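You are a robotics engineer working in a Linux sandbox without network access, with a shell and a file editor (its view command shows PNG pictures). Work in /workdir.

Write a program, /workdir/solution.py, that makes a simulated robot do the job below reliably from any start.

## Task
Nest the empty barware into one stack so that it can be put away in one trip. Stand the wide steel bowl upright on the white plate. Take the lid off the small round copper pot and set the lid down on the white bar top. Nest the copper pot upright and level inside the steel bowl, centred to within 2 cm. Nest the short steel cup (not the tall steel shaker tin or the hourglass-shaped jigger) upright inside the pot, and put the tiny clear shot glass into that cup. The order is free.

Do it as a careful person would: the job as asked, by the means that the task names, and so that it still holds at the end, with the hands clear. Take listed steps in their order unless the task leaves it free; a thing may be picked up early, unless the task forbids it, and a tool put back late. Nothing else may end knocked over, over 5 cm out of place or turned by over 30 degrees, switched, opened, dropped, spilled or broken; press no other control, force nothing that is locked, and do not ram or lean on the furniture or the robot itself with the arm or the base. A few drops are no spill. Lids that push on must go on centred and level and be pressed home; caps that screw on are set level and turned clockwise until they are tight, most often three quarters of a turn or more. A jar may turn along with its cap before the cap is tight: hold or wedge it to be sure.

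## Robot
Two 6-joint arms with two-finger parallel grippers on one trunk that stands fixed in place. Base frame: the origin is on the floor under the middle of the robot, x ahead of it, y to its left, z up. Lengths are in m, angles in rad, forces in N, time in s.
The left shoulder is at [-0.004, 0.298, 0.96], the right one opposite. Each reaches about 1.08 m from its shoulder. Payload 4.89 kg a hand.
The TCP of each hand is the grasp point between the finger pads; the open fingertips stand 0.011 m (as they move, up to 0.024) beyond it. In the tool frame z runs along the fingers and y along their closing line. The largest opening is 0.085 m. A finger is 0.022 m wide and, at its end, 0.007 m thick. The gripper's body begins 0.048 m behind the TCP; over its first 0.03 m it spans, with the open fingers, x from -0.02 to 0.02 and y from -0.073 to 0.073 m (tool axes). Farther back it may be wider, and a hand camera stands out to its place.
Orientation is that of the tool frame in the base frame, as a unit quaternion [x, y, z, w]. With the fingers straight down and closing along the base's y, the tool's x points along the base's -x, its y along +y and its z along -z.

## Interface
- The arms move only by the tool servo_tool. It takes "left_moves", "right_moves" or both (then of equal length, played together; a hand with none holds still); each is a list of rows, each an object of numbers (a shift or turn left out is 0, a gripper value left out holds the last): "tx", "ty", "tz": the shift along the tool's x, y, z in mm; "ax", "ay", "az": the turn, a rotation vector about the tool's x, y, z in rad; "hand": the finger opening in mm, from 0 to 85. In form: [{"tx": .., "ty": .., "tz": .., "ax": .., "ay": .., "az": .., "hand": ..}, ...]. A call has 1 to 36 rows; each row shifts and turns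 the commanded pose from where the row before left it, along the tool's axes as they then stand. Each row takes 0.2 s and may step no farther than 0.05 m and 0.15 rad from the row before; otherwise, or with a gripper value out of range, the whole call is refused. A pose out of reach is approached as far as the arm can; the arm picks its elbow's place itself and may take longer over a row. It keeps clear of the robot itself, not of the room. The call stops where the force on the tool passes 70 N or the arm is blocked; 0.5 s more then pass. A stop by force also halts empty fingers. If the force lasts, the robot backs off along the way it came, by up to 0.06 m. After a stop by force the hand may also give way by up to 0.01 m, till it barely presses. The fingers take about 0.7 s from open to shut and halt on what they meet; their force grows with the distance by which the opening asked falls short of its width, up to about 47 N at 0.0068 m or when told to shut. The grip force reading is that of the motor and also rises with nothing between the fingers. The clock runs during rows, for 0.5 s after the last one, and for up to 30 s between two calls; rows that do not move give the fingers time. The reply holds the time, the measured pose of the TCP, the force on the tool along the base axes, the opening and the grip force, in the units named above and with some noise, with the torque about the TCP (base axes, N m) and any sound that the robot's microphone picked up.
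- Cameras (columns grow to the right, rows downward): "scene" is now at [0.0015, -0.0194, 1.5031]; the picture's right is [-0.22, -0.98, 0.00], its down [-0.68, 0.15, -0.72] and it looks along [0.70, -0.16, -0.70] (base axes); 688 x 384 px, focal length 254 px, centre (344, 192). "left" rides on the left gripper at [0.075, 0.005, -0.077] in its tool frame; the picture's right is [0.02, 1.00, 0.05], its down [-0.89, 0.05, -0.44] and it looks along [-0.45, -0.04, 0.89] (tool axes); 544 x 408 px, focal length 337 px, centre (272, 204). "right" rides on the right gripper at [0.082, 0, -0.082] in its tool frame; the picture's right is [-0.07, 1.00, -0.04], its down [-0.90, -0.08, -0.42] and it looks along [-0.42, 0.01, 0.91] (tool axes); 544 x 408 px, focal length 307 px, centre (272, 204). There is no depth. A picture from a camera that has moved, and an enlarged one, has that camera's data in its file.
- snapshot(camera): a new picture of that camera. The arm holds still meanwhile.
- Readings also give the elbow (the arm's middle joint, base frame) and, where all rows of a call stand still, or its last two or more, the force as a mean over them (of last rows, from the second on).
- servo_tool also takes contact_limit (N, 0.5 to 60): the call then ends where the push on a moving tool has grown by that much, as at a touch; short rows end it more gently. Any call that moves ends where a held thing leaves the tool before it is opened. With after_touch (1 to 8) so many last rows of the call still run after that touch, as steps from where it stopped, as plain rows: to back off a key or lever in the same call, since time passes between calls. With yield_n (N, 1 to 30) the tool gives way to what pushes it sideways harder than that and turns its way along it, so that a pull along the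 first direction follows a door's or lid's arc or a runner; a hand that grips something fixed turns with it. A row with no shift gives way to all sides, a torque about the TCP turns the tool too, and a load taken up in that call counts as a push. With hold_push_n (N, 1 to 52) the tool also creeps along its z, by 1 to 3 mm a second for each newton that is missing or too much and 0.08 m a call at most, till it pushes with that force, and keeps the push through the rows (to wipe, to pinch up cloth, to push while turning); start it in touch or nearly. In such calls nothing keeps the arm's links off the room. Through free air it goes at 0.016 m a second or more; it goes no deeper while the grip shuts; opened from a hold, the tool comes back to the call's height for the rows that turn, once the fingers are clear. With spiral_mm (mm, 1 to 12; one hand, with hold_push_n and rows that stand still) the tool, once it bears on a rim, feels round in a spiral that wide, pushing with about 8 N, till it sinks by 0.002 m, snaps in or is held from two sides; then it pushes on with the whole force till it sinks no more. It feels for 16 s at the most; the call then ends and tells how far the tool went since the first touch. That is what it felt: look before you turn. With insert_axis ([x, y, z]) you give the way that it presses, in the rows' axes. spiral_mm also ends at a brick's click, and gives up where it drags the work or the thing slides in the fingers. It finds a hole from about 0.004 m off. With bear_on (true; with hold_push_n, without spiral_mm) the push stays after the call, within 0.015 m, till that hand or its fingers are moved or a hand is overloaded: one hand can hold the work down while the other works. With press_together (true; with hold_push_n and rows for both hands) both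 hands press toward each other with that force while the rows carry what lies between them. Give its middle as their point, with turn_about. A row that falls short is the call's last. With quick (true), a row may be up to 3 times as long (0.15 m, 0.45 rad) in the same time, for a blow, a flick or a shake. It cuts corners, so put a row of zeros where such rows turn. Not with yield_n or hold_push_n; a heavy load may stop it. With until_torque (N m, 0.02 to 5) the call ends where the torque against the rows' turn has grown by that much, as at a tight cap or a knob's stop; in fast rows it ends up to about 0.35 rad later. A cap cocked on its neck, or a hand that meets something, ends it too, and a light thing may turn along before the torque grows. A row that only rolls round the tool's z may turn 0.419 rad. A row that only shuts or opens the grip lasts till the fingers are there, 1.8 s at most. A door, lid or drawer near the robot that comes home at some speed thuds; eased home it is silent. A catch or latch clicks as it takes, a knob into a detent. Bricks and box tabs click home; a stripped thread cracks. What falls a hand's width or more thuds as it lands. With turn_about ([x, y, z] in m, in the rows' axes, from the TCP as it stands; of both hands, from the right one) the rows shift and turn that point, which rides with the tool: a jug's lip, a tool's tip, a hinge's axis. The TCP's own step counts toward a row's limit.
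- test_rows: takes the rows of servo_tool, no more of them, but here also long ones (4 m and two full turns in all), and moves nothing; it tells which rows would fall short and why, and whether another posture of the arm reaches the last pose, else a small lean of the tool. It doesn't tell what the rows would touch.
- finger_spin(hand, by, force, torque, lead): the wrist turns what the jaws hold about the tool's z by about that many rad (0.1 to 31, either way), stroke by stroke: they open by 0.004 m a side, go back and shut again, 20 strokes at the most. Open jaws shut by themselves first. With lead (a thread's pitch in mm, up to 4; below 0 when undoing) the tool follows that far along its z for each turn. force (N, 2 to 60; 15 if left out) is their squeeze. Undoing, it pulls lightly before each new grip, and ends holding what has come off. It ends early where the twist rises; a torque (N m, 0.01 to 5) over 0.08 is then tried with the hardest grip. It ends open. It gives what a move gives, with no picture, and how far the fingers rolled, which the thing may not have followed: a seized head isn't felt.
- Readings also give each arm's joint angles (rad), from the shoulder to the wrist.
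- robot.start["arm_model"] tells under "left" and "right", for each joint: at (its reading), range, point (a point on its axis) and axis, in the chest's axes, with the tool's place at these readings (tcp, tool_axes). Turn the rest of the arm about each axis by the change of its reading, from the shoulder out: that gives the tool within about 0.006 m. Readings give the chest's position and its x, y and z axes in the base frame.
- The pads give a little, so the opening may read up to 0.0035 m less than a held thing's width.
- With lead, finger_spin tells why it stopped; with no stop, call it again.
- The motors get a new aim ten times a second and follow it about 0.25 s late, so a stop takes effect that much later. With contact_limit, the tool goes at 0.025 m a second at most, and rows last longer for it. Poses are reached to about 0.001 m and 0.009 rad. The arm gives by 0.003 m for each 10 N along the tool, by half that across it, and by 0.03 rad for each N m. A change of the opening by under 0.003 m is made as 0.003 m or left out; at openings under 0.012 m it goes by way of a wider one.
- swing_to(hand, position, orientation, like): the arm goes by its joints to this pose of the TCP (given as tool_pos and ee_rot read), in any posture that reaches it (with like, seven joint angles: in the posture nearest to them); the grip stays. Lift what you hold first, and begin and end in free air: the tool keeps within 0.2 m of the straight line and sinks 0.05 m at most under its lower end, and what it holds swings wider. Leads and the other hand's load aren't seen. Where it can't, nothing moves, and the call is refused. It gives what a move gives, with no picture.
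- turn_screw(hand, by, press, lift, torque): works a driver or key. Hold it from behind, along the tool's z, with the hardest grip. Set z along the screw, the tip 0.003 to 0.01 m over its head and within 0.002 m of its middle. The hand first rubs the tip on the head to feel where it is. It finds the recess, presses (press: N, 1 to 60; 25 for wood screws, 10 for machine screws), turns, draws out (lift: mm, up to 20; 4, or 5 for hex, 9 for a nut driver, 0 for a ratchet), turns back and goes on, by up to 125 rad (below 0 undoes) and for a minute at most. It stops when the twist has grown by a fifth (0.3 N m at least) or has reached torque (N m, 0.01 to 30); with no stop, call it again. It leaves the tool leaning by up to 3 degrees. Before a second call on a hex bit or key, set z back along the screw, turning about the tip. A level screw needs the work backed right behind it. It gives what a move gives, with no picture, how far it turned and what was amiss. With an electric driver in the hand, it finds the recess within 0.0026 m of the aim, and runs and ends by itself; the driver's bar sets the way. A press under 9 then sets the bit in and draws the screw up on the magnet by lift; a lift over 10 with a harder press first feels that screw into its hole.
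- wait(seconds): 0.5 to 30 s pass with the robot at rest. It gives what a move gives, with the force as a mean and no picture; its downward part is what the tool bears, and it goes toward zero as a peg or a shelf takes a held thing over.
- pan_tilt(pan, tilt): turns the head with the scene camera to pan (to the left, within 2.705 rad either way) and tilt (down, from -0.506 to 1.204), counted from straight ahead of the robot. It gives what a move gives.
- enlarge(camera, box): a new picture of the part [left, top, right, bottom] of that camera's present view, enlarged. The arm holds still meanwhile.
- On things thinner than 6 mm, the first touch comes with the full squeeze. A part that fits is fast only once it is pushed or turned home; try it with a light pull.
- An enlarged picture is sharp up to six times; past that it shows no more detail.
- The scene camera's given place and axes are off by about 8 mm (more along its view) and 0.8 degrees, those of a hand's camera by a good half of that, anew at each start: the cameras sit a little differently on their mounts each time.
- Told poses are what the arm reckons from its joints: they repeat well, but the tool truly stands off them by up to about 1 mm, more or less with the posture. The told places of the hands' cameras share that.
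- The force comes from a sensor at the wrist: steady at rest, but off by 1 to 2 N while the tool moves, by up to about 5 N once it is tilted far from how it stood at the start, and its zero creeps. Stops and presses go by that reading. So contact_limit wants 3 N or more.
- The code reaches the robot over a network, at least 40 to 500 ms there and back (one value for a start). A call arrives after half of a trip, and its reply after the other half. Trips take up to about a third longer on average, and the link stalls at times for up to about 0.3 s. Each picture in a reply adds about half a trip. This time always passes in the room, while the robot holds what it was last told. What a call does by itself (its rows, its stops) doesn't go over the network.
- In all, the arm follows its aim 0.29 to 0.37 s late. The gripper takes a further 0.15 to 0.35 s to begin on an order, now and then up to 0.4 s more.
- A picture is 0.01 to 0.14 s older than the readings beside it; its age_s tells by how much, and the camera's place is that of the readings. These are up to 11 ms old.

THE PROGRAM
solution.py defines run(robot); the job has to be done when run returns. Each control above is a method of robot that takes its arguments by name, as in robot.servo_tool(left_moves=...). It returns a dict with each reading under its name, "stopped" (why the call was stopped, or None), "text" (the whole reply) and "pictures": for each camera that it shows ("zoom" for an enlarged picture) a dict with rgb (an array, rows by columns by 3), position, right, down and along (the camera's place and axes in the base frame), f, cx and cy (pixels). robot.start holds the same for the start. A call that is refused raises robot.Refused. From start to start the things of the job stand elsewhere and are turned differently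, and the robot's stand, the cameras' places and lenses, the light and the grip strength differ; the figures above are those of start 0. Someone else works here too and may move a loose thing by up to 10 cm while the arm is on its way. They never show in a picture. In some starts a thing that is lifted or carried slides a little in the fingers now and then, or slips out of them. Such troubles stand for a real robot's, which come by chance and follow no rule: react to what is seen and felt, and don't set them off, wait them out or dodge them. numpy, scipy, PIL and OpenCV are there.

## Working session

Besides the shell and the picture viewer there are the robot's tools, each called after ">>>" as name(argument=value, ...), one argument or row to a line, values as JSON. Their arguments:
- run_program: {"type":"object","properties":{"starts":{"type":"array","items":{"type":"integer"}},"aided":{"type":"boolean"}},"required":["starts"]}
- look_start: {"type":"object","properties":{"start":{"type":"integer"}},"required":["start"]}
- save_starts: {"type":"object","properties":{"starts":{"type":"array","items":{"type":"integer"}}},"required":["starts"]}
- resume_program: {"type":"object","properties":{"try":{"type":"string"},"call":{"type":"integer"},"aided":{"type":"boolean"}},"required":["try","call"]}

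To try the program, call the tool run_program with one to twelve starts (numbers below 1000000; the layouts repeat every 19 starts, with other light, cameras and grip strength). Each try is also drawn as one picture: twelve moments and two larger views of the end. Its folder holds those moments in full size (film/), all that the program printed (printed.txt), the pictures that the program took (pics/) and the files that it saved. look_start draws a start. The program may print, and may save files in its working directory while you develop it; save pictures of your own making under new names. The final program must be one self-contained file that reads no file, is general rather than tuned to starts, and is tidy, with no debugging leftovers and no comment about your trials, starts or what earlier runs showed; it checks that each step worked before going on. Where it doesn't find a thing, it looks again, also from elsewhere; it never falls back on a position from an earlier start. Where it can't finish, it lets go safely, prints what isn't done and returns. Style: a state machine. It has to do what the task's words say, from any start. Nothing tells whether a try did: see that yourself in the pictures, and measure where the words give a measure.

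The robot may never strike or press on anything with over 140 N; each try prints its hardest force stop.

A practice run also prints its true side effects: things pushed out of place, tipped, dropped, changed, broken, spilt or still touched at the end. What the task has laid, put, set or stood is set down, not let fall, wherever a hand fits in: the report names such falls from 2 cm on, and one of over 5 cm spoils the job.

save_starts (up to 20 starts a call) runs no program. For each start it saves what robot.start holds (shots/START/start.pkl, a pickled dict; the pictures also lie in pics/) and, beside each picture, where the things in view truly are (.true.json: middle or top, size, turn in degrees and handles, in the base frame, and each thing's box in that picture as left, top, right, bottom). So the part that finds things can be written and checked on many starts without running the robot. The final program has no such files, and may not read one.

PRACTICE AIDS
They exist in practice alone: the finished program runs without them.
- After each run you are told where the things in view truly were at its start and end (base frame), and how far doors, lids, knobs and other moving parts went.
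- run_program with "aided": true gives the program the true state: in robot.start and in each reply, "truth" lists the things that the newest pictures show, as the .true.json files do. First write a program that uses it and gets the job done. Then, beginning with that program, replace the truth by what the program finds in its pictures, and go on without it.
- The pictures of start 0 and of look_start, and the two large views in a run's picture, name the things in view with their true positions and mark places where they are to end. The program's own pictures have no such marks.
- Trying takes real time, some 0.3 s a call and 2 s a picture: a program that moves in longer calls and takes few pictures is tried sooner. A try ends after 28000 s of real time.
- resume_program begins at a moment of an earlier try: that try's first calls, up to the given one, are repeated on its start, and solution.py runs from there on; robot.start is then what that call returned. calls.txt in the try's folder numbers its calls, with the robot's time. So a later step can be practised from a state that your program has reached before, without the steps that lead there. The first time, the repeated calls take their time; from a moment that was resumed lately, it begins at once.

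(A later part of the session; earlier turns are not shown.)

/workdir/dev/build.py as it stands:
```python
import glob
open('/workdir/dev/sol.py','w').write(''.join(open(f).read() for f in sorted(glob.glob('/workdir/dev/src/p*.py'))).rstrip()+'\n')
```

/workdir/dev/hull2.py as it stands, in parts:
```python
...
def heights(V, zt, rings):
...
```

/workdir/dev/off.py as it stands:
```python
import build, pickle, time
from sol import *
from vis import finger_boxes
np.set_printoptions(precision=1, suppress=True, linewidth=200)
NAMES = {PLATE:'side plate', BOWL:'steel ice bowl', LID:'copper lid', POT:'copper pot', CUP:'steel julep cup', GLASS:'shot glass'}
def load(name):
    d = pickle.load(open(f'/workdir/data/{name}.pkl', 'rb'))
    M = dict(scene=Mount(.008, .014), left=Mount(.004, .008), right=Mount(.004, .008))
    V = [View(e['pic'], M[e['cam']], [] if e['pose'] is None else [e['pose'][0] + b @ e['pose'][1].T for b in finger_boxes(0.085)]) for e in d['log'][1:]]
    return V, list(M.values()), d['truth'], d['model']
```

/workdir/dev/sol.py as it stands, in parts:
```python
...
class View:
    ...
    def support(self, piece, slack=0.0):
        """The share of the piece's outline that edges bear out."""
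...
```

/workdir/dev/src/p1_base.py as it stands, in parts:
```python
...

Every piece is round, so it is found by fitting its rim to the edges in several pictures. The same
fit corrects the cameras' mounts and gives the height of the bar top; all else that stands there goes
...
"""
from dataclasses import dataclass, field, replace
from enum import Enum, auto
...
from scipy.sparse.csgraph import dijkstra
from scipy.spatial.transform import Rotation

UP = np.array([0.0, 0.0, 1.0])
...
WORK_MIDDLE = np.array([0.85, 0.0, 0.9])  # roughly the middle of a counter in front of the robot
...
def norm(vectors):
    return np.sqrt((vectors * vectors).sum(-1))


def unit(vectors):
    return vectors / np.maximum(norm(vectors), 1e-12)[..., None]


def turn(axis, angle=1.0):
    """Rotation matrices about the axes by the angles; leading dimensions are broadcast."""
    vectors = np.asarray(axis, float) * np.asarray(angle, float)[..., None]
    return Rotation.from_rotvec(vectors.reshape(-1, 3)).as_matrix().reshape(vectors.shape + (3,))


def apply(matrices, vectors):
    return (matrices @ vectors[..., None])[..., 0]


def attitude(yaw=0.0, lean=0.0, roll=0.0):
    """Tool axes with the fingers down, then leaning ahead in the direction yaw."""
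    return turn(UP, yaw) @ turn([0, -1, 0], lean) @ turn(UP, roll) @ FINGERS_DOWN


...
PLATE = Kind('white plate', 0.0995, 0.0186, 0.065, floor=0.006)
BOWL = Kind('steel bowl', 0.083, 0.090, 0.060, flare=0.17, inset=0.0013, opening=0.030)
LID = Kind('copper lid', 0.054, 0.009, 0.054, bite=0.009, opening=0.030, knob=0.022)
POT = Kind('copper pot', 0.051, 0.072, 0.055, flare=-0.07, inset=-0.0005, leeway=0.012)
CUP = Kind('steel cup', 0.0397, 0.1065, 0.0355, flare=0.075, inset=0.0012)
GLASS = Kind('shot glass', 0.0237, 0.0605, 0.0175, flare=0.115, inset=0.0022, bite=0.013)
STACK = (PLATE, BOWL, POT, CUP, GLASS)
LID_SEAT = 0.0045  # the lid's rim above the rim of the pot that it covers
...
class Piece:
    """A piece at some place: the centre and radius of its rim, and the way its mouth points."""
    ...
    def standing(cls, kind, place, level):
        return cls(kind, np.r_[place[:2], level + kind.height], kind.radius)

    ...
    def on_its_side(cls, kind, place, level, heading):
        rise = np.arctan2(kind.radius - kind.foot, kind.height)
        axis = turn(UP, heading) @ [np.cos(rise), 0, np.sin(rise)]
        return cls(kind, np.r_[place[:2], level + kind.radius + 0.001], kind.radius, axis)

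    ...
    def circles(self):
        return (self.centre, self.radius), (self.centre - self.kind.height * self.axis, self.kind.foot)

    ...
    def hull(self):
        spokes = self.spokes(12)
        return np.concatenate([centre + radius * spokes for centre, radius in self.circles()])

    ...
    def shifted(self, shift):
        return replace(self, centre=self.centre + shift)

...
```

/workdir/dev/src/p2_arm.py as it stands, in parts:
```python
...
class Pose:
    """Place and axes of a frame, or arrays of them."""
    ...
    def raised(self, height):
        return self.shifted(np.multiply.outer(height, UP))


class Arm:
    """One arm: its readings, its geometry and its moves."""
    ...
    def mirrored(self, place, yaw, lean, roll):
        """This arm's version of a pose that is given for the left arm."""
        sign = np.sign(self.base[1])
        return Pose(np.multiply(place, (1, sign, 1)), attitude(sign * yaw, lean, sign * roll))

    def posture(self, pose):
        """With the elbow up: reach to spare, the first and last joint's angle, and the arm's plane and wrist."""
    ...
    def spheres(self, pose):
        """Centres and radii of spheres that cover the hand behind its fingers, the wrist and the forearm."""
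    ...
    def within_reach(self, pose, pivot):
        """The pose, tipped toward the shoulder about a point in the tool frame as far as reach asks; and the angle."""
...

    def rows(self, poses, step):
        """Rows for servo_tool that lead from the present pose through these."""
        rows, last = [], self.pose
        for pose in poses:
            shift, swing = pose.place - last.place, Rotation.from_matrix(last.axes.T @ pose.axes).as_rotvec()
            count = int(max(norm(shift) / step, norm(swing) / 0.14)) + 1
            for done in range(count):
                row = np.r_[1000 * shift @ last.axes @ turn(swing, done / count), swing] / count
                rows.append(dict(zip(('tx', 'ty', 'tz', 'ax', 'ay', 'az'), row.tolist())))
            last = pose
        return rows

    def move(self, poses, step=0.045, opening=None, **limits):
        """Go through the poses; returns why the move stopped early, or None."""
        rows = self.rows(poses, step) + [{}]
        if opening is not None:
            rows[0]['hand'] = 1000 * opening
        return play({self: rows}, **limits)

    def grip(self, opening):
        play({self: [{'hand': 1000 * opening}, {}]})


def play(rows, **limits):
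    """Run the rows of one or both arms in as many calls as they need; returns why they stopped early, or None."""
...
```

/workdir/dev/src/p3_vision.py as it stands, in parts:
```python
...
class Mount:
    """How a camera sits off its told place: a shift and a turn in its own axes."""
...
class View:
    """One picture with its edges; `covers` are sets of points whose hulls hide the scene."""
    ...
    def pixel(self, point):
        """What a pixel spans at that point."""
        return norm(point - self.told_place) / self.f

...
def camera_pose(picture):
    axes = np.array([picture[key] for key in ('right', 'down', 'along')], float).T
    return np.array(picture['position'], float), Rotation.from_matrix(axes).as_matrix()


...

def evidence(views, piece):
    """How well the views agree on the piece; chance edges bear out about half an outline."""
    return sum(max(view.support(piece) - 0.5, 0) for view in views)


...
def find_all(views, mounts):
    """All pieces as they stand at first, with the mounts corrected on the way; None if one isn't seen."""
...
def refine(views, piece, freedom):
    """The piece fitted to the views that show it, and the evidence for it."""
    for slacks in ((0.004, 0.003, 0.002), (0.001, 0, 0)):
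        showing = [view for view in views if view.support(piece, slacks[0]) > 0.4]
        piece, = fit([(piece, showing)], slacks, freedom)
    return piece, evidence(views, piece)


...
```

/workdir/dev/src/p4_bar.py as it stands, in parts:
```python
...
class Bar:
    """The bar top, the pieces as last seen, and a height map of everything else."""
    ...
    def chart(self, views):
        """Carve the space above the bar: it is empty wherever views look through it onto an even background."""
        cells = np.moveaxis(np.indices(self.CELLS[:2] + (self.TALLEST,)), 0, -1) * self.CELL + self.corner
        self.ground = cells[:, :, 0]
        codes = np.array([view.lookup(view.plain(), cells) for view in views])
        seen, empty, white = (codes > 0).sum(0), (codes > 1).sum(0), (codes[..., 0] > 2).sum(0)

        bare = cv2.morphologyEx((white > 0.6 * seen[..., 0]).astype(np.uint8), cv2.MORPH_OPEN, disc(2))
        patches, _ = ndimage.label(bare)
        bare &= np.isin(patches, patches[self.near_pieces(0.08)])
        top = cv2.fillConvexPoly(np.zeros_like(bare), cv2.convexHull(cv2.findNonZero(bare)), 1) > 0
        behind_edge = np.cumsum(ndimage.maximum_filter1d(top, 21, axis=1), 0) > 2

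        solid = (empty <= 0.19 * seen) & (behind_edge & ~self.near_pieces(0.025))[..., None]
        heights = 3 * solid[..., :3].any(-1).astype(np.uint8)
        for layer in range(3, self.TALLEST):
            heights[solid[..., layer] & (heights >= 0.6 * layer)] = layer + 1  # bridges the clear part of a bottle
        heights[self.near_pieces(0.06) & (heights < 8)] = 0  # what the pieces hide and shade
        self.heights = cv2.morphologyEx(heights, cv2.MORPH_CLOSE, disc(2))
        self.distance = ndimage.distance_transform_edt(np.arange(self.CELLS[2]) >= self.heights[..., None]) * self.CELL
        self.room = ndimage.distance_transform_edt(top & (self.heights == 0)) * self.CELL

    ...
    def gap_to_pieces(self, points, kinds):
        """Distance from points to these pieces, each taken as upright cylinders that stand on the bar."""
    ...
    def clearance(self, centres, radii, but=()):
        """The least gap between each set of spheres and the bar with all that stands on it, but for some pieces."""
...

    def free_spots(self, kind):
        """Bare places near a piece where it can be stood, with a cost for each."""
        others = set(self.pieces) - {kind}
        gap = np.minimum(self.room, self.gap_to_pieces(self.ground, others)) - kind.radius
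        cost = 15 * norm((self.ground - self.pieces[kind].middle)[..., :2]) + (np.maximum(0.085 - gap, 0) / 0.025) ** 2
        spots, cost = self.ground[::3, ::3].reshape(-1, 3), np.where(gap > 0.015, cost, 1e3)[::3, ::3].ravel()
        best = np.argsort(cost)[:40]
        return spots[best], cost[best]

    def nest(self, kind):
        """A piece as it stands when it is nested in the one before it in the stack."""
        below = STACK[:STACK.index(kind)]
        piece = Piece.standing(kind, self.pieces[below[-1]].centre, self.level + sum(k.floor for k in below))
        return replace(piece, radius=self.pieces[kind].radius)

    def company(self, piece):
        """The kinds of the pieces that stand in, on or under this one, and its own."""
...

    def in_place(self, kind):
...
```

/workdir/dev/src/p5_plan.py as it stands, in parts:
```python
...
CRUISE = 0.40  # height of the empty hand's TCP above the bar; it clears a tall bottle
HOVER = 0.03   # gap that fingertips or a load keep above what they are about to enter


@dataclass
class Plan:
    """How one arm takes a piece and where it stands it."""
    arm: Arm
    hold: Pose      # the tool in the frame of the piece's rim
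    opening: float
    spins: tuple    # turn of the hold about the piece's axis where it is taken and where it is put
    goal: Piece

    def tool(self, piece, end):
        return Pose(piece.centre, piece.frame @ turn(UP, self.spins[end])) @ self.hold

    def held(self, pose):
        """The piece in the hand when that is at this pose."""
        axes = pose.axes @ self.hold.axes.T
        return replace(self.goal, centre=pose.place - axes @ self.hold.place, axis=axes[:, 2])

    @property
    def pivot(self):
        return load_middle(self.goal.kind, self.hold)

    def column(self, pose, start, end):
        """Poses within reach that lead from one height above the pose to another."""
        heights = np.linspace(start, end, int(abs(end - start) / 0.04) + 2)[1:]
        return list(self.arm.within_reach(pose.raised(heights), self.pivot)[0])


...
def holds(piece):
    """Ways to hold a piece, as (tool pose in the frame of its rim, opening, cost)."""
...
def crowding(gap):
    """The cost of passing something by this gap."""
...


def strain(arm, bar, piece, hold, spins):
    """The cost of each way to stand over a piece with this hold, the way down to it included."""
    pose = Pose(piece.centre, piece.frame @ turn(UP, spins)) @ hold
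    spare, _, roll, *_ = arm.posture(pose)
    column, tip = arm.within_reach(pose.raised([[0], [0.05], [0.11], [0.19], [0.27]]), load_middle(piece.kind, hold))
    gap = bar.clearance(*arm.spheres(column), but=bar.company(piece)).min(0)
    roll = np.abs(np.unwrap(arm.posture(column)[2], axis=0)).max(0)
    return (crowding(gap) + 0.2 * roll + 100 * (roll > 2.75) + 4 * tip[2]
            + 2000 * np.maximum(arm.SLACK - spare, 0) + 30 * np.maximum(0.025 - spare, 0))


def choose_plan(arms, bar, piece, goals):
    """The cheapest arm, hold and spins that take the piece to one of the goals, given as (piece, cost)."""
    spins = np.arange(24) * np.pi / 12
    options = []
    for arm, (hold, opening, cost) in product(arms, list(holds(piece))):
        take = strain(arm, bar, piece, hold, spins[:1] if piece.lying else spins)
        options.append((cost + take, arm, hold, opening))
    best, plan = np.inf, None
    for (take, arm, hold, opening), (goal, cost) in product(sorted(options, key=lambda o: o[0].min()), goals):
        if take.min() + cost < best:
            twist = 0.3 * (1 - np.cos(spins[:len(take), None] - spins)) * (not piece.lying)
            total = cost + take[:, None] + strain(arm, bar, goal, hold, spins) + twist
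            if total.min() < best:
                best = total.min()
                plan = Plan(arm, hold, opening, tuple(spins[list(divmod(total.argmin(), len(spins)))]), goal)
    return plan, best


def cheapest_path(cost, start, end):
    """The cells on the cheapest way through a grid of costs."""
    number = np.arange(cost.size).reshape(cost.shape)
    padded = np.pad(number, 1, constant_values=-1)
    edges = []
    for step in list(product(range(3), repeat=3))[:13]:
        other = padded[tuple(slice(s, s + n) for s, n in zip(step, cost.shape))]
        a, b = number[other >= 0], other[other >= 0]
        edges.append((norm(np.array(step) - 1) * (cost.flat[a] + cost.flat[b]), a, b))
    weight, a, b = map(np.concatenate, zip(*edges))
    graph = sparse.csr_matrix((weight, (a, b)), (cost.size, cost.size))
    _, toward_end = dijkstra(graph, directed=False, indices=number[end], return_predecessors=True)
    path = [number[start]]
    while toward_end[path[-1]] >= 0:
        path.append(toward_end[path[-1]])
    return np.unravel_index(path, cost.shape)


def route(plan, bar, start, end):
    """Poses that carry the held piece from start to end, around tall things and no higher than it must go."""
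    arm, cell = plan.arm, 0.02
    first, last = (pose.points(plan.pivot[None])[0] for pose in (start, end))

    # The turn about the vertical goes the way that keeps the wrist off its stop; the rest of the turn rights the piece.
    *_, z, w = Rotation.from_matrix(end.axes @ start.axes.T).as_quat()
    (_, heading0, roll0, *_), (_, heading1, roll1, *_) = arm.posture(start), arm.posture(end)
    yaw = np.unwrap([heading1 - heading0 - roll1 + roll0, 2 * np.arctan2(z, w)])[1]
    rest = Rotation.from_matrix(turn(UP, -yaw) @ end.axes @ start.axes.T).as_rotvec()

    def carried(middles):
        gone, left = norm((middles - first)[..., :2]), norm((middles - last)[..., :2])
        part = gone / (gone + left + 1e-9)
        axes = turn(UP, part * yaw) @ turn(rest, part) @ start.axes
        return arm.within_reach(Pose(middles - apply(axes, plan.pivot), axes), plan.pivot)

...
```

```bash
cd /workdir; for s in 21 135 192; do grep -A3 "as much as was asked" runs/007_start$s/log.txt | grep -E "^go|^grip|inhand" | sed -E 's/ rot \[[^]]*\]//; s/ T \[[^]]*\]//' | grep -E "^go|glass" | cut -c1-150; done; grep -B3 -A3 MOVED runs/007_start59/log.txt | head -9 | cut -c1-70,150-
```

```text
go right [0.615 0.122 0.975] err [-0.4 -0.1 14.7] F [-0.4, -0.2, -2.9] w 0.0032 66.5 t 26.3
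go left [0.694 0.575 0.93 ] err [ 0.5  0.1 15.2] F [0.2, -0.3, -0.2] w 0.0127 71.1 t 53.2
go left [0.619  0.0925 0.969 ] err [-0.3  0.8 15.2] F [-0.2, 0.0, -2.2] w 0.0056 69.5 t 76.1
go right [0.619  0.0055 1.007 ] err [ 0.3  0.3 15.5] F [-0.1, 0.0, 0.0] w 0.0048 67.7 t 103.5
   inhand shot glass [  0. -19.  47.] tilt 0 at [0.62  0.037 0.962]
go left [0.62   0.0602 0.976 ] err [-0.1  0.7 30.6] F [-0.1, -0.9, 0.9] w 0.006 69.8 t 129.8
go right [0.615 0.122 0.975] err [ 0.7  0.1 16.4] F [-0.5, -0.9, -2.8] w 0.0032 82.1 t 30.2
go left [0.694 0.575 0.93 ] err [-0.2 -0.6 14.8] F [0.2, 0.2, 1.4] w 0.0128 87.0 t 60.2
go left [0.617  0.0925 0.969 ] err [ 0.5 -0.2 15.7] F [0.3, 0.1, -1.7] w 0.0056 84.9 t 85.8
go right [0.617  0.0035 1.007 ] err [-0.5 -0.2 14.9] F [-0.1, -0.1, 1.0] w 0.0052 84.1 t 117.0
   inhand shot glass [ -0. -17.  47.] tilt 1 at [0.617 0.035 0.962]
go left [0.617  0.0572 0.976 ] err [ 0.   0.1 30.8] F [-0.1, -0.3, 1.2] w 0.006 85.0 t 146.4
   inhand shot glass [ 0.  2. 61.] tilt 2 at [0.617 0.052 0.947]
go right [0.615 0.122 0.975] err [ 0.2 -0.1 30.9] F [-1.1, 1.3, -0.9] w 0.0029 42.7 t 24.3
go left [0.694 0.575 0.93 ] err [-0.3  0.7 15.9] F [-0.1, -0.2, 0.3] w 0.0128 46.6 t 48.3
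go left [0.617  0.0895 0.969 ] err [ 0.5  0.5 20.3] F [-0.1, 0.3, -2.5] w 0.0058 45.4 t 69.1
===== steel julep cup 0
go right [ 0.448  -0.3785  1.3502] err [-0.1 -0.2 -0.2] rot [0.001 0. 
go right [ 0.565  -0.2995  1.138 ] err [-0.6  0.3  0.2] rot [ 0.001  -
MOVED steel julep cup [ 0.565 -0.261  0.952] [ 0.631 -0.277  0.952] 0 
go right [ 0.565  -0.2995  1.058 ] err [ 0.9 -0.9  0.1] rot [ 0.001  -
MOVED steel julep cup [ 0.631 -0.277  0.952] [ 0.648 -0.281  0.952] 0 
go right [ 0.631  -0.3155  1.058 ] err [ 0.   0.2 -0.2] rot [-0.007   
go right [ 0.648  -0.3195  1.058 ] err [ 0.  -0.3  0.8] rot [ 0.001  -
go right [ 0.648  -0.3195  1.008 ] err [-0.3  0.4 -0.3] rot [ 0.001  -
```

```bash
cd /workdir/dev; cat > src/p6_job.py <<'E'
# ---------------------------------------------------------------- looking

# Poses of the left hand (place, yaw, lean, roll), all above the height of a tall bottle; the right one mirrors them.
REST = ((0.45, 0.40, 1.40), -0.6, 0.15, 0)
ROUND = (((0.45, 0.38, 1.42), 0, 0.15, 0), ((0.70, 0.55, 1.34), 0, 0.25, -1.57), ((0.70, 0.48, 1.33), -1.3, 0.6, -0.2),
         ((0.62, 0.17, 1.33), 0, 0.1, 0), ((0.70, 0.19, 1.34), 0, 0.35, 1.57), ((0.84, 0.35, 1.33), 0, 0.6, 2.6), REST)

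# How far a piece is likely to be off a guess: level, in height, in radius, in tilt.
SLID = (0.02, 0.0003, 0.0002, 0.003)
ASKEW = (0.02, 0.01, 0.0002, 0.1)
ENOUGH = 0.22  # evidence from one good view
SURE = 0.45


class Eyes:
    """The three cameras."""

    def __init__(self, robot, arms):
        self.robot = robot
        self.arms = {arm.side: arm for arm in arms}
        self.mounts = {'scene': Mount(0.008, 0.014), 'left': Mount(0.004, 0.008), 'right': Mount(0.004, 0.008)}
        self.whole = dict(robot.start['pictures'])  # a whole picture of each camera, for its lens
        self.on_tool = {}
        for side, arm in self.arms.items():
            (place, axes), tool = camera_pose(self.whole[side]), arm.pose
            self.on_tool[side] = Pose((place - tool.place) @ tool.axes, tool.axes.T @ axes)

    def view(self, camera, box=None, load=None):
        """A new view, enlarged if a box is given, with the arms and their load masked."""
        if box is None:
            picture = self.robot.snapshot(camera=camera)['pictures'][camera]
        else:
            picture = self.robot.enlarge(camera=camera, box=[int(edge) for edge in box])['pictures']['zoom']
        covers = [] if load is None else [load.hull()]
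        for side, arm in self.arms.items():
            fingers, limbs = arm.covers()
            covers += fingers if side == camera else fingers + limbs
        return View(picture, self.mounts[camera], covers)

    def box(self, camera, pixel, half_height):
        """A box of the picture's shape that lies in the picture, as near as may be around the pixel."""
        size = np.array(self.whole[camera]['rgb'].shape[1::-1])
        half = size * np.clip(half_height / size[1], 1 / 12, 1 / 2)
        middle = np.clip(pixel, half, size - half)
        return None if half[1] > 0.4 * size[1] else np.r_[middle - half, middle + half]

    def close_ups(self, point, reach, load=None):
        """Views of the surroundings of a point from every camera that faces it."""
        views = []
        for camera, lens in self.whole.items():
            eye = Pose(*camera_pose(lens)) if camera == 'scene' else self.arms[camera].pose @ self.on_tool[camera]
            x, y, depth = (point - eye.place) @ eye.axes
            middle = np.array([lens['cx'], lens['cy']])
            if depth > 0.02 and (lens['f'] * (np.abs([x, y]) - 0.05) / depth < middle).all():
                box = self.box(camera, middle + lens['f'] * np.array([x, y]) / depth, lens['f'] * reach / depth)
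                views.append(self.view(camera, box, load))
        return views

    def survey(self, shift=0.0):
        """Views of the whole bar from the head and from a round of places of both hands."""
        views = []
        for stop in ROUND:
            poses = {arm: arm.mirrored(*stop).shifted(shift) for arm in self.arms.values()}
            play({arm: [{'hand': 85}] + arm.rows([pose], 0.045) + [{}] for arm, pose in poses.items()})
            if not views:
                self.robot.pan_tilt(pan=0, tilt=0.55)
                lens = self.whole['scene'] = self.robot.snapshot(camera='scene')['pictures']['scene']
                views += [self.view('scene', self.box('scene', (lens['cx'] + side * lens['f'], lens['cy']), 0.335 * lens['f']))
                          for side in (-0.48, 0.48)]
            views += [self.view(side) for side in self.arms]
        return views


# ---------------------------------------------------------------- the job

class State(Enum):
    SURVEY = auto()    # find the pieces, the bar top and what else stands on it
    CHOOSE = auto()    # pick the next piece that is out of place and plan its move
    APPROACH = auto()  # bring the open hand above it
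    AIM = auto()       # look until it is seen to stand still under the fingers
    GRASP = auto()
    CARRY = auto()
    ALIGN = auto()     # look whether what it goes into is still below it
    LOWER = auto()
    RELEASE = auto()
    VERIFY = auto()    # look where it has come to stand
    SEARCH = auto()    # find a piece that isn't where it was expected
    INSPECT = auto()   # with the hands clear, look at everything once more
    GIVE_UP = auto()
    DONE = auto()


STEPS = {BOWL: 'stand the steel bowl on the plate', LID: 'set the lid down on the bar top',
         POT: 'nest the copper pot in the bowl', CUP: 'nest the steel cup in the pot',
         GLASS: 'put the shot glass into the cup'}
PATIENCE = {State.SURVEY: 3, State.APPROACH: 9, State.AIM: 24, State.CARRY: 12, State.ALIGN: 14,
            State.SEARCH: 6, State.INSPECT: 4}  # visits to a state for the sake of one piece


class Job:
    """The state machine: each state is a method that returns the next state."""

    def __init__(self, robot):
        self.robot = robot
        readings = dict(robot.start)
        self.arms = [Arm(robot, side, readings) for side in ('left', 'right')]
        self.eyes = Eyes(robot, self.arms)
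        self.bar = None
        self.kind = None     # the piece that is being worked on
        self.missing = None  # the piece to search for
        self.plan = None
        self.holding = False
        self.seen = set()    # the pieces that were found when they were last looked for
        self.visits = Counter()

    def run(self):
        state = State.SURVEY
        while state is not State.DONE:
            self.visits[state, self.kind] += 1
            if self.visits[state, self.kind] > PATIENCE.get(state, 30):
                state = State.GIVE_UP
            try:
                state = getattr(self, state.name.lower())()
            except self.robot.Refused as refusal:
                print(f'Refused in {state.name}: {refusal}')
                state = State.DONE if state is State.GIVE_UP else State.GIVE_UP
        undone = [step for kind, step in STEPS.items() if kind not in self.seen or not self.bar.in_place(kind)]
        print('Not done: ' + '; '.join(undone) if undone else 'The barware is nested.')

    # ---- states

    def survey(self):
        views = self.eyes.survey((self.visits[State.SURVEY, None] - 1) * np.array([-0.04, 0, 0.01]))
        pieces = find_all(views, list(self.eyes.mounts.values()))
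        if pieces is None:
            return State.SURVEY
        self.bar = Bar(pieces, views)
        self.seen = set(pieces)
        return State.CHOOSE

    def choose(self):
        self.kind = next((kind for kind in STEPS if not self.bar.in_place(kind)), None)
        if self.kind is None:
            return State.INSPECT
        self.plan = plan_move(self.arms, self.bar, self.piece)
        return State.APPROACH

    def approach(self):
        arm = self.plan.arm
        self.rest([other for other in self.arms if other is not arm])
        if self.travel(arm, self.plan.hover(self.piece), self.plan.opening):
            return self.lost(self.kind)
        return State.AIM

    def aim(self):
        moved = self.locate(self.kind, ASKEW if self.piece.axis[2] < 0.995 else SLID)
        if moved is None:
            return self.lost(self.kind)
        if moved > 0.015:
            return State.CHOOSE
        if moved > 0.003:
            self.plan.arm.move([self.plan.hover(self.piece)])
            return State.AIM
        return State.GRASP

    def grasp(self):
        arm, piece = self.plan.arm, self.piece
        pose = self.plan.tool(piece, 0)
        ahead = pose.axes[:, 2]
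        if self.kind is LID:  # the knob is so low that the fingertips feel for the dome first
            arm.move([pose.shifted(0.012 * ahead)], 0.003, contact_limit=3)
            arm.move([arm.pose.shifted(-0.0025 * ahead)])
        else:
            arm.move([pose], 0.005, contact_limit=5)
        if (pose.place - arm.pose.place) @ ahead > 0.006:
            return State.RELEASE
        arm.grip(0)
        low, high = (1.6 * piece.kind.foot, 0.084) if piece.lying else (0.008, 0.018) if self.kind is LID else (0.0015, 0.009)
        self.holding = low < arm.width < high
        return State.CARRY if self.holding else State.RELEASE

    def carry(self):
        plan, arm = self.plan, self.plan.arm
        start = plan.column(arm.pose, 0, HOVER)[-1]
        end = plan.column(plan.rest_pose(), 0, self.entry_height())[-1]
        stopped = arm.move(route(plan, self.bar, start, end))
        if self.dropped(stopped):
            return self.lost(self.kind)
        return State.CARRY if stopped else State.ALIGN

    def align(self):
        if self.plan.into is None:
            return State.LOWER
        moved = self.locate(self.plan.into, SLID, self.plan.held(self.plan.arm.pose))
        if moved is None:
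            self.missing = self.plan.into
            return self.put_aside()
        if moved > 0.004:
            self.plan = replan_goal(self.plan, self.bar, [(self.bar.nest(self.kind), 0)], self.plan.into)
            return State.CARRY
        self.plan.goal = self.bar.nest(self.kind)
        return State.LOWER

    def lower(self):
        plan, arm = self.plan, self.plan.arm
        pose = plan.rest_pose()
        # The hand can't follow the glass to the bottom of the cup: its knuckles meet the rim a little before.
        expected = 0.018 if plan.into is CUP else 0.0
        height = self.entry_height()
        for _ in range(4):  # a touch too high up counts only once it repeats
            stopped = arm.move(plan.column(pose, height, -0.025), 0.004, contact_limit=4)
            if self.dropped(stopped):
                return self.lost(self.kind)
            before, height = height, arm.pose.place[2] - pose.place[2]
            if height < expected + 0.003 or before - height < 0.002:
                break
        if height < max(expected, self.kind.bite) + 0.012 or plan.into is None:
            return State.RELEASE
        arm.move(plan.column(pose, height, self.entry_height()))
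        return State.ALIGN if self.visits[State.LOWER, self.kind] % 2 else self.put_aside()

    def release(self):
        plan, arm = self.plan, self.plan.arm
        if self.holding:
            self.bar.put(plan.goal)
        arm.grip(0.014 if self.holding and plan.into is CUP else plan.opening)
        self.holding = False
        self.withdraw(arm)
        return State.VERIFY

    def verify(self):
        if self.plan.into is CUP:
            self.look_down_on(self.piece.centre)
        if self.locate(self.kind, ASKEW) is None:
            return self.lost(self.kind)
        return State.SEARCH if self.missing else State.CHOOSE

    def search(self):
        last = self.bar.pieces[self.missing]
        self.look_down_on(np.r_[last.centre[:2], self.bar.level + 0.1])
        piece = self.bar.find_stray(self.eyes.close_ups(last.middle, 0.22), last, 0.25, SURE)
        if piece is None:
            self.rest(self.arms)
            views = self.eyes.survey(self.visits[State.SEARCH, self.kind] % 3 * np.array([-0.03, 0, 0]))
            piece = self.bar.find_stray(views, last, 0.9, SURE)
        if piece is None:
            return State.SEARCH
        self.bar.put(piece)
        self.seen.add(self.missing)
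        self.missing = None
        return State.CHOOSE

    def inspect(self):
        self.rest(self.arms)
        for kinds in (STACK[:-1], (LID,)):
            views = self.eyes.close_ups(self.bar.pieces[kinds[-1]].middle, 0.18)
            for kind in kinds:
                if self.locate(kind, SLID, views=views) is None:
                    return self.lost(kind)
        return State.DONE if all(map(self.bar.in_place, STEPS)) else State.CHOOSE

    def give_up(self):
        if self.holding:
            arm = self.plan.arm
            self.put_aside()
            if self.carry() is State.ALIGN:
                self.lower()
            else:
                arm.move([arm.pose.raised(self.bar.level + 0.03 - arm.pose.place[2])], 0.004, contact_limit=4)
            self.release()
        self.rest(self.arms)
        return State.DONE

    # ---- what the states share

    @property
    def piece(self):
        return self.bar.pieces[self.kind]

    def locate(self, kind, freedom, load=None, views=None):
        """Look for a piece near its last place; returns how far it has moved, or None if it isn't there."""
        last = self.bar.pieces[kind]
        views = views or self.eyes.close_ups(last.centre, last.radius + 0.1, load)
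        found = [refine(views, last, freedom)]
        if found[0][1] < SURE:
            found += [(piece, proof - 0.05) for piece, proof in search(views, [last], 0.15, freedom)]
        piece, proof = max(found, key=lambda candidate: candidate[1])
        if proof < ENOUGH:
            return None
        self.bar.put(piece)
        return max(norm(new[0] - old[0]) for new, old in zip(piece.circles(), last.circles()))

    def lost(self, kind):
        self.seen.discard(kind)
        self.missing = kind
        return State.SEARCH

    def dropped(self, stopped):
        """Whether the piece has left the fingers; if so, where that happened is noted."""
        if self.plan.arm.width > 0.001 and 'left the tool' not in (stopped or ''):
            return False
        print(f'The {self.kind.name} slipped from the fingers.')
        self.bar.put(Piece.standing(self.kind, self.plan.held(self.plan.arm.pose).middle, self.bar.level))
        self.holding = False
        return True

    def put_aside(self):
        """Send the held piece to a bare spot instead of its goal."""
        here = self.plan.held(self.plan.arm.pose)
        self.plan = replan_goal(self.plan, self.bar, self.bar.free_spots(here), None)
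        return State.CARRY

    def entry_height(self):
        """How far above its resting place the held piece is clear of what it goes into."""
        below = STACK[:STACK.index(self.kind)] if self.plan.into else ()
        foot = self.plan.goal.centre[2] - self.kind.height
        return HOVER + max([self.bar.pieces[kind].centre[2] - foot for kind in below], default=0)

    def withdraw(self, arm):
        """Draw the open fingers off the piece."""
        pose, plan = arm.pose, self.plan
        if plan.opening > 0.05:
            arm.move([pose.shifted(-0.04 * pose.axes[:, 2]), pose.shifted(0.03 * UP - 0.08 * pose.axes[:, 2])], 0.02)
        else:
            arm.move(plan.column(pose, 0, 0.04 + HOVER), 0.02)

    def way(self, arm, goal):
        """Poses that take the empty hand up, across above everything, and down to the goal."""
        start = arm.pose
        cruise = (self.bar.level if self.bar else WORK_MIDDLE[2]) + CRUISE
        rise, fall = (pose.raised(np.linspace(0, max(cruise - pose.place[2], 0), 5)) for pose in (start, goal))
        parts = np.linspace(0, 1, 7)[1:-1]
        across = Pose(rise.place[-1] + np.outer(parts, fall.place[-1] - rise.place[-1]), swing(arm, start, goal)(parts))
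        return [pose for leg in (rise, across, fall[::-1]) for pose in arm.within_reach(leg, np.zeros(3))[0]]

    def travel(self, arm, goal, opening=None):
        return arm.move(self.way(arm, goal), opening=opening)

    def rest(self, arms):
        for arm in arms:
            if norm(arm.pose.place - arm.mirrored(*REST).place) > 0.01:
                self.travel(arm, arm.mirrored(*REST))
                arm.grip(0.085)

    def look_down_on(self, point):
        """Bring a hand's camera straight above a point."""
        arm, pose = plan_look(self.arms, self.bar, self.eyes.on_tool, point)
        self.rest([other for other in self.arms if other is not arm])
        self.travel(arm, pose)
        arm.grip(0.085)


def run(robot):
    Job(robot).run()
E
python3 - <<'E'
import re
s=open('src/p1_base.py').read()
s=s.replace("from dataclasses import","from collections import Counter\nfrom dataclasses import").replace("bite=0.013","bite=0.012").replace("inset=0.0013, opening=0.030","inset=0.0013, opening=0.026")
open('src/p1_base.py','w').write(s)

s=open('src/p2_arm.py').read()
a=s.index("    def rows(self"); b=s.index("    def move(self")
s=s[:a]+'''    def rows(self, poses, step):
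        """Rows for servo_tool that lead at an even pace from the present pose along these."""
        poses = [self.pose, *poses]
        places = np.array([pose.place for pose in poses])
        turns = Rotation.from_matrix([pose.axes for pose in poses])
        lengths = np.maximum(norm(np.diff(places, axis=0)) / step, (turns[:-1].inv() * turns[1:]).magnitude() / 0.14)
        marks = np.r_[0, np.cumsum(lengths + 1e-6)]
        stops = np.linspace(0, marks[-1], int(marks[-1]) + 2)
        places = np.array([np.interp(stops, marks, coordinate) for coordinate in places.T]).T
        turns = Slerp(marks, turns)(stops)
        back = turns[:-1].inv()
        rows = np.c_[1000 * back.apply(np.diff(places, axis=0)), (back * turns[1:]).as_rotvec()]
        return [dict(zip(('tx', 'ty', 'tz', 'ax', 'ay', 'az'), row)) for row in rows.tolist()]

'''+s[b:]
open('src/p2_arm.py','w').write(s)
s=open('src/p1_base.py').read().replace("import Rotation\n","import Rotation, Slerp\n"); open('src/p1_base.py','w').write(s)

s=open('src/p4_bar.py').read()
a=s.index("    def free_spots"); b=s.index("    def nest(")
s=s[:a]+'''    def free_spots(self, piece, count=40):
        """Bare places near a piece where it could stand, as (piece, cost), the best first."""
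        gap = np.minimum(self.room, self.gap_to_pieces(self.ground, set(self.pieces) - {piece.kind})) - piece.radius
        cost = 15 * norm((self.ground - piece.middle)[..., :2]) + (np.maximum(0.085 - gap, 0) / 0.025) ** 2
        spots, cost = self.ground[::3, ::3].reshape(-1, 3), np.where(gap > 0.015, cost, 1e3)[::3, ::3].ravel()
        return [(replace(Piece.standing(piece.kind, spots[i], self.level), radius=piece.radius), cost[i])
                for i in np.argsort(cost)[:count]]

'''+s[b:]
s=s.replace('''        self.distance = ndimage.distance_transform_edt(np.arange(self.CELLS[2]) >= self.heights[..., None]) * self.CELL
''','''        above = np.arange(self.CELLS[2]) - self.heights[..., None]
        self.distance = (ndimage.distance_transform_edt(above >= 0) + 0.3 * np.minimum(above, 0)) * self.CELL
''')
s=s.rstrip()+'''

    def put(self, piece):
        """Note a piece's new place; what is stacked in it, or covers it, has gone along."""
        last = self.pieces[piece.kind]
        order = STACK + (LID,)
        riders = (POT,) if piece.kind is LID and piece.centre[2] > self.level + 0.05 else order[order.index(piece.kind):]
        for kind in self.company(last).intersection(riders):
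            self.pieces[kind] = self.pieces[kind].shifted((piece.centre - last.centre) * (1, 1, 0))
        self.pieces[piece.kind] = piece

    def find_stray(self, views, last, span, enough):
        """A piece that may stand or lie anywhere within span of its last place, or None."""
        kind = last.kind
        guesses = [Piece.standing(kind, last.centre, self.level), last]
        if kind is LID:
            guesses.append(Piece.standing(LID, last.centre, self.level + POT.height + LID_SEAT - LID.height))
        elif kind is not PLATE:
            guesses.append(self.nest(kind))
        found = search(views, guesses, span, ASKEW)
        if kind in (CUP, GLASS):
            headings = np.arange(24) * np.pi / 12
            found += search(views, [Piece.on_its_side(kind, last.centre, self.level, h) for h in headings], span, ASKEW)
        piece, proof = max(found, key=lambda candidate: candidate[1], default=(None, 0))
        return piece if proof > enough else None


'''
open('src/p4_bar.py','w').write(s)

s=open('src/p6_job.py').read()
a=s.index("# How far a piece is likely"); b=s.index("\n\nclass Eyes")
const=s[a:b]; s=s[:a].rstrip()+'\n'+s[b:]; open('src/p6_job.py','w').write(s)
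s=open('src/p3_vision.py').read()
s=s.replace("def evidence(views",const+"\n\ndef evidence(views",1); open('src/p3_vision.py','w').write(s)

s=open('src/p5_plan.py').read()
s=s.replace('''    goal: Piece

''','''    goal: Piece
    into: Kind = None  # what it is nested in; None on the bare bar top

''',1)
s=s.replace('''    def held(self, pose):''','''    def hover(self, piece):
        """The pose from which the open fingers go straight onto the piece."""
        pose = self.tool(piece, 0)
        depth = 2 * piece.radius + 0.01 if piece.lying else piece.kind.bite
        return self.arm.within_reach(pose.shifted(-(depth + HOVER) * pose.axes[:, 2]), np.zeros(3))[0]

    def rest_pose(self):
        """The tool's pose as it sets the piece down; in the cup, the glass stands aside for the outer finger."""
        pose = self.tool(self.goal, 1)
        return pose.shifted(-0.0095 * (self.into is CUP) * unit((pose.place - self.goal.centre) * (1, 1, 0)))

    def held(self, pose):''',1)
s=s.replace("    spare, _, roll, *_ = arm.posture(pose)\n","    spare = arm.posture(pose)[0]\n")
a=s.index("def choose_plan"); b=s.index("def cheapest_path")
s=s[:a]+'''def best_plan(bar, takes, goals, into):
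    """The cheapest (plan, cost) out of takes, as (cost of each spin, arm, hold, opening), and goals, as (piece, cost)."""
    plan, best = None, np.inf
    for (take, arm, hold, opening), (goal, cost) in product(sorted(takes, key=lambda take: take[0].min()), goals):
        if take.min() + cost < best:
            twist = 0.3 * (1 - np.cos(SPINS[:, None] - SPINS)) if len(take) > 1 else 0
            total = cost + take[:, None] + strain(arm, bar, goal, hold, SPINS) + twist
            if total.min() < best:
                spins = SPINS[list(divmod(total.argmin(), len(SPINS)))]
                plan, best = Plan(arm, hold, opening, tuple(spins), goal, into), total.min()
    return plan, best


def ways_to_take(arms, bar, piece):
    spins = SPINS[:1] if piece.lying else SPINS
    return [(cost + strain(arm, bar, piece, hold, spins), arm, hold, opening)
            for arm in arms for hold, opening, cost in holds(piece)]


def plan_move(arms, bar, piece):
    """The next move of a piece: into the stack, or onto the bar top to be left, righted or taken anew there."""
    takes = ways_to_take(arms, bar, piece)
    if piece.kind is LID or piece.lying:
        return best_plan(bar, takes, bar.free_spots(piece), None)[0]
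    nest, into = [(bar.nest(piece.kind), 0)], STACK[STACK.index(piece.kind) - 1]
    plan, best = best_plan(bar, takes, nest, into)
    for spot, cost in bar.free_spots(piece, 240)[::3]:
        if cost + REGRIP_COST < best:
            first, cost = best_plan(bar, takes, [(spot, cost + REGRIP_COST)], None)
            if cost < best:
                cost += best_plan(bar, ways_to_take(arms, bar, spot), nest, into)[1]
            if cost < best:
                plan, best = first, cost
    return plan


def replan_goal(plan, bar, goals, into):
    """A plan to a new goal for a piece that is already in the hand."""
    return best_plan(bar, [(np.zeros(1), plan.arm, plan.hold, plan.opening)], goals, into)[0]


def plan_look(arms, bar, cameras, point):
    """The arm and pose that best put a hand's camera straight above a point."""
    options = []
    for arm, slant, height in product(arms, (0, 0.3), (0.22, 0.3)):
        camera = cameras[arm.side]
        axes = turn(UP, SPINS) @ turn([1, 0, 0], np.pi + slant) @ camera.axes.T
        poses = Pose(point + height * UP - apply(axes, camera.place), axes)
        poses, tip = arm.within_reach(poses, camera.place)
        roll = np.abs(arm.posture(poses)[2])
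        cost = (crowding(bar.clearance(*arm.spheres(poses)) - 0.01) + 5 * tip + 0.2 * roll + 100 * (roll > 2.6)
                + 2 * norm(poses.place - arm.pose.place))
        options.append((cost.min(), arm, poses[cost.argmin()]))
    return min(options, key=lambda option: option[0])[1:]


def swing(arm, start, end):
    """The tool's axes as a function of the part of the way from start to end.

    The turn about the vertical goes the way round that keeps the wrist off its stop.
    """
    *_, z, w = Rotation.from_matrix(end.axes @ start.axes.T).as_quat()
    (_, heading0, roll0, *_), (_, heading1, roll1, *_) = arm.posture(start), arm.posture(end)
    yaw = np.unwrap([heading1 - heading0 - roll1 + roll0, 2 * np.arctan2(z, w)])[1]
    tilt = Rotation.from_matrix(turn(UP, -yaw) @ end.axes @ start.axes.T).as_rotvec()
    return lambda part: turn(UP, part * yaw) @ turn(tilt, part) @ start.axes


'''+s[b:]
a=s.index("    # The turn about the vertical goes the way that"); b=s.index("    def carried(")
s=s[:a]+s[b:]
s=s.replace('''        part = gone / (gone + left + 1e-9)
        axes = turn(UP, part * yaw) @ turn(rest, part) @ start.axes
''','''        axes = swing(arm, start, end)(gone / (gone + left + 1e-9))
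''')
s=s.replace("HOVER = 0.03   # gap that fingertips or a load keep above what they are about to enter\n","HOVER = 0.03   # gap that fingertips or a load keep above what they are about to enter\nSPINS = np.arange(24) * np.pi / 12\nREGRIP_COST = 8\n")
open('src/p5_plan.py','w').write(s)
E
python3 - <<'E'
from off import *
import types
bar,T,model=pickle.load(open('bars.pkl','rb'))[2]
arm=Arm(types.SimpleNamespace(start={'arm_model':model,'chest position':[0,0,0.9598]}),'left',{})
for st in ROUND: print(np.array(arm.posture(arm.mirrored(*st))[:3])*100)
print(arm.posture(Pose(np.array([.6,.4,1.]),attitude(0,0,0)))[1:3],arm.posture(Pose(np.array([.6,.4,1.]),attitude(0.5,0,0)))[1:3])
E
```

```text
[ 9.4 27.3 27. ]
[  5.4  44.8 200.6]
[  3.3  52.1 207.1]
[  5.  -20.8 -20.7]
[   6.   -16.7 -172.7]
[   6.4   10.  -251.7]
[10.6 38.2 97.7]
(np.float64(0.2135420107490465), np.float64(0.2135420107490465)) (np.float64(0.2135420107490465), np.float64(-0.28645798925095356))
```

```bash
cd /workdir/dev; sed -i 's/arm.move(route(plan, self.bar, start, end))/arm.move(route(plan, self.bar, start, end), 0.028)/' src/p6_job.py; cat > debug_tail.py <<'E'


# ======== dev only
import pickle as _pk, time as _tm, traceback as _tb
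_N = {PLATE:'side plate', BOWL:'steel ice bowl', LID:'copper lid', POT:'copper pot', CUP:'steel julep cup', GLASS:'shot glass'}
_L, _T, _V, _S = [], {}, [], dict(calls=0, t=0)
def _f(a, k=1000, d=1): return '[' + ' '.join(f'{x*k:.{d}f}' for x in np.ravel(a)) + ']'
class _Spy:
    def __init__(s, r): s.r = r; s.start = r.start; s.Refused = r.Refused; s.note(r.start)
    def note(s, rep):
        t = rep.get('truth') or []
        for x in (t.get('things', []) if isinstance(t, dict) else t):
            if 'centre' in x or x['name'] not in _T: _T[x['name']] = x
        _S['t'] = rep.get('t', _S['t'])
        for k, v in rep.items():
            if k not in s.start and 'mean force' not in k and 'joints allow' not in k and 'as much as was asked' not in str(v): _L.append(f'     ! {k}: {str(v)[:110]}')
        return rep
    def __getattr__(s, n):
        def call(**kw):
            _S['calls'] += 1
            return s.note(getattr(s.r, n)(**kw))
        return call
_vi = View.__init__
def _vinit(s, picture, mount, covers=()):
    _vi(s, picture, mount, covers); s.id = len(_V)
    _V.append(dict(pic={**picture, 'rgb': cv2.imencode('.png', np.asarray(picture['rgb'], np.uint8))[1]}, cam=[k for k, m in _S['job'].eyes.mounts.items() if m is mount][0], covers=covers, truth=dict(_T)))
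View.__init__ = _vinit
def _err(p):
    t = _T.get(_N[p.kind])
    return f"err {_f(p.middle - t['centre'])} tilt {np.degrees(np.arccos(min(p.axis[2], 1))):.0f}/{t['tilt']}" if t else f"at {_f(p.middle, 1, 3)} tilt {np.degrees(np.arccos(min(p.axis[2], 1))):.0f}"
_lo = Job.locate; _LOC = []
def _locate(s, kind, *a, **k):
    n = len(_V); last = s.bar.pieces[kind]; ev = globals()['evidence']; seen = []
    def spy(views, piece): seen[:] = views; return ev(views, piece)
    globals()['evidence'] = spy
    try: m = _lo(s, kind, *a, **k)
    finally: globals()['evidence'] = ev
    p = s.bar.pieces[kind]
    _LOC.append(dict(state=_S['state'], kind=kind.name, last=(last.centre, last.radius, last.axis), views=[v.id for v in seen]))
    _L.append(f"     locate {kind.name} v{seen[0].id if seen else ''} {'None' if m is None else round(m*1000, 1)} " + ' '.join(f"{_V[v.id]['cam'][0]}{v.support(p):.2f}" for v in seen) + ' ' + _err(p))
    return m
Job.locate = _locate
def _wrap(name):
    f = getattr(Job, name)
    def g(s):
        _S['state'] = name; i = len(_L); _L.append(f"{_S['calls']} t{_S['t']:.0f} {name.upper()}"); t0 = _tm.process_time(); n = len(_V)
        r = f(s); p = s.plan
        if _tm.process_time() - t0 > 2: _L[i] += f' cpu{_tm.process_time()-t0:.0f}'
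        if name == 'choose' and s.kind: _L[i] += f" {s.kind.name} {p.arm.side} spins {_f(p.spins, 1)} lean {p.hold.axes[0,2]:.2f} goal {_f(p.goal.centre, 1, 3)} into {p.into and p.into.name}"
        if name == 'grasp': _L[i] += f" w {p.arm.width*1000:.1f} off {_f(p.arm.pose.place - p.tool(s.piece, 0).place)}"
        if name in ('carry', 'lower') and s.holding: _L[i] += f" w {p.arm.width*1000:.1f} off {_f(p.arm.pose.place - p.rest_pose().place)} held {_err(p.held(p.arm.pose))}"
        if name == 'lower' and _T: _L[i] += f" foot {(_T[_N[s.kind]]['centre'][2] - _T[_N[s.kind]]['size'][2]/2 - _T['white bar top']['top'][2])*1000:.0f}"
        if name == 'search': _L[i] += f' v{n} -> {r.name} ' + _err(s.bar.pieces[_S['missing']])
        if name == 'survey' and s.bar: _L[i] += f' level {s.bar.level:.4f}'
        _S['missing'] = s.missing
        return r
    setattr(Job, name, g)
for _s in State:
    if _s is not State.DONE: _wrap(_s.name.lower())
def _prepare(job): pass
def run(robot):
    job = _S['job'] = Job(_Spy(robot))
    try: _prepare(job); job.run()
    except Exception: _L.append(_tb.format_exc()); print(_L[-1][-600:])
    finally:
        open('log.txt', 'w').write('\n'.join(_L) + '\n')
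        b = job.bar
        _pk.dump(dict(views=_V, locates=_LOC, mounts={k: m.error for k, m in job.eyes.mounts.items()}, model=robot.start.get('arm_model'),
                      bar=b and {**{k: v for k, v in vars(b).items() if k not in ('distance', 'pieces')}, 'pieces': {k.name: (p.centre, p.radius, p.axis) for k, p in b.pieces.items()}}), open('rec.pkl', 'wb'))
E
cat > mk.sh <<'E'
#!/bin/sh
# mk.sh [debug]
cd /workdir/dev; python3 build.py
if [ -n "$1" ]; then cat sol.py debug_tail.py $2 > ../solution.py; else cp sol.py ../solution.py; fi
python3 -m py_compile ../solution.py; rm -rf ../__pycache__
E
chmod +x mk.sh; ./mk.sh debug; df -h /workdir | tail -1
```

```text
/dev/vda        252G  2.1G   80G   3% /
```

>>> run_program(
  starts=[3],
  aided=true,
)

```text
start 3: the program ran to its end; ended at 347 s after 196 calls; force stops 0; side effects: julep cup tipped; picture: runs/012_start3/film.png
truly, at the start (base frame, m): steel ice bowl middle [0.924, -0.304, 0.936], turned -63.0 degrees; side plate middle [0.78, 0.099, 0.901], turned 160.0 degrees; copper lid middle [0.865, 0.36, 0.974], turned 91.0 degrees; white bar top top [0.967, -0.058, 0.891], turned -90.0 degrees; copper pot middle [0.865, 0.36, 0.927], turned 91.0 degrees; steel julep cup middle [0.712, -0.129, 0.945], turned -36.0 degrees; copper pot top [0.865, 0.36, 0.895], turned 91.0 degrees; shot glass middle [0.68, 0.259, 0.921], turned 31.0 degrees
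truly, at the end (base frame, m): steel ice bowl middle [0.781, 0.101, 0.943], turned -19.0 degrees; side plate middle [0.781, 0.101, 0.901], turned 160.0 degrees; copper lid middle [0.871, 0.549, 0.907], turned 93.0 degrees; white bar top top [0.967, -0.058, 0.891], turned -90.0 degrees; copper pot middle [0.779, 0.103, 0.938], turned 122.0 degrees; steel julep cup middle [0.682, -0.08, 0.93], turned 44.0 degrees; shot glass middle [0.68, 0.259, 0.921], turned 31.0 degrees; mint amaro bottle cap middle [0.783, -0.512, 1.168], turned 159.0 degrees
The copper lid slipped from the fingers.
The copper pot slipped from the fingers.
The steel cup slipped from the fingers.
Not done: nest the steel cup in the pot; put the shot glass into the cup
```

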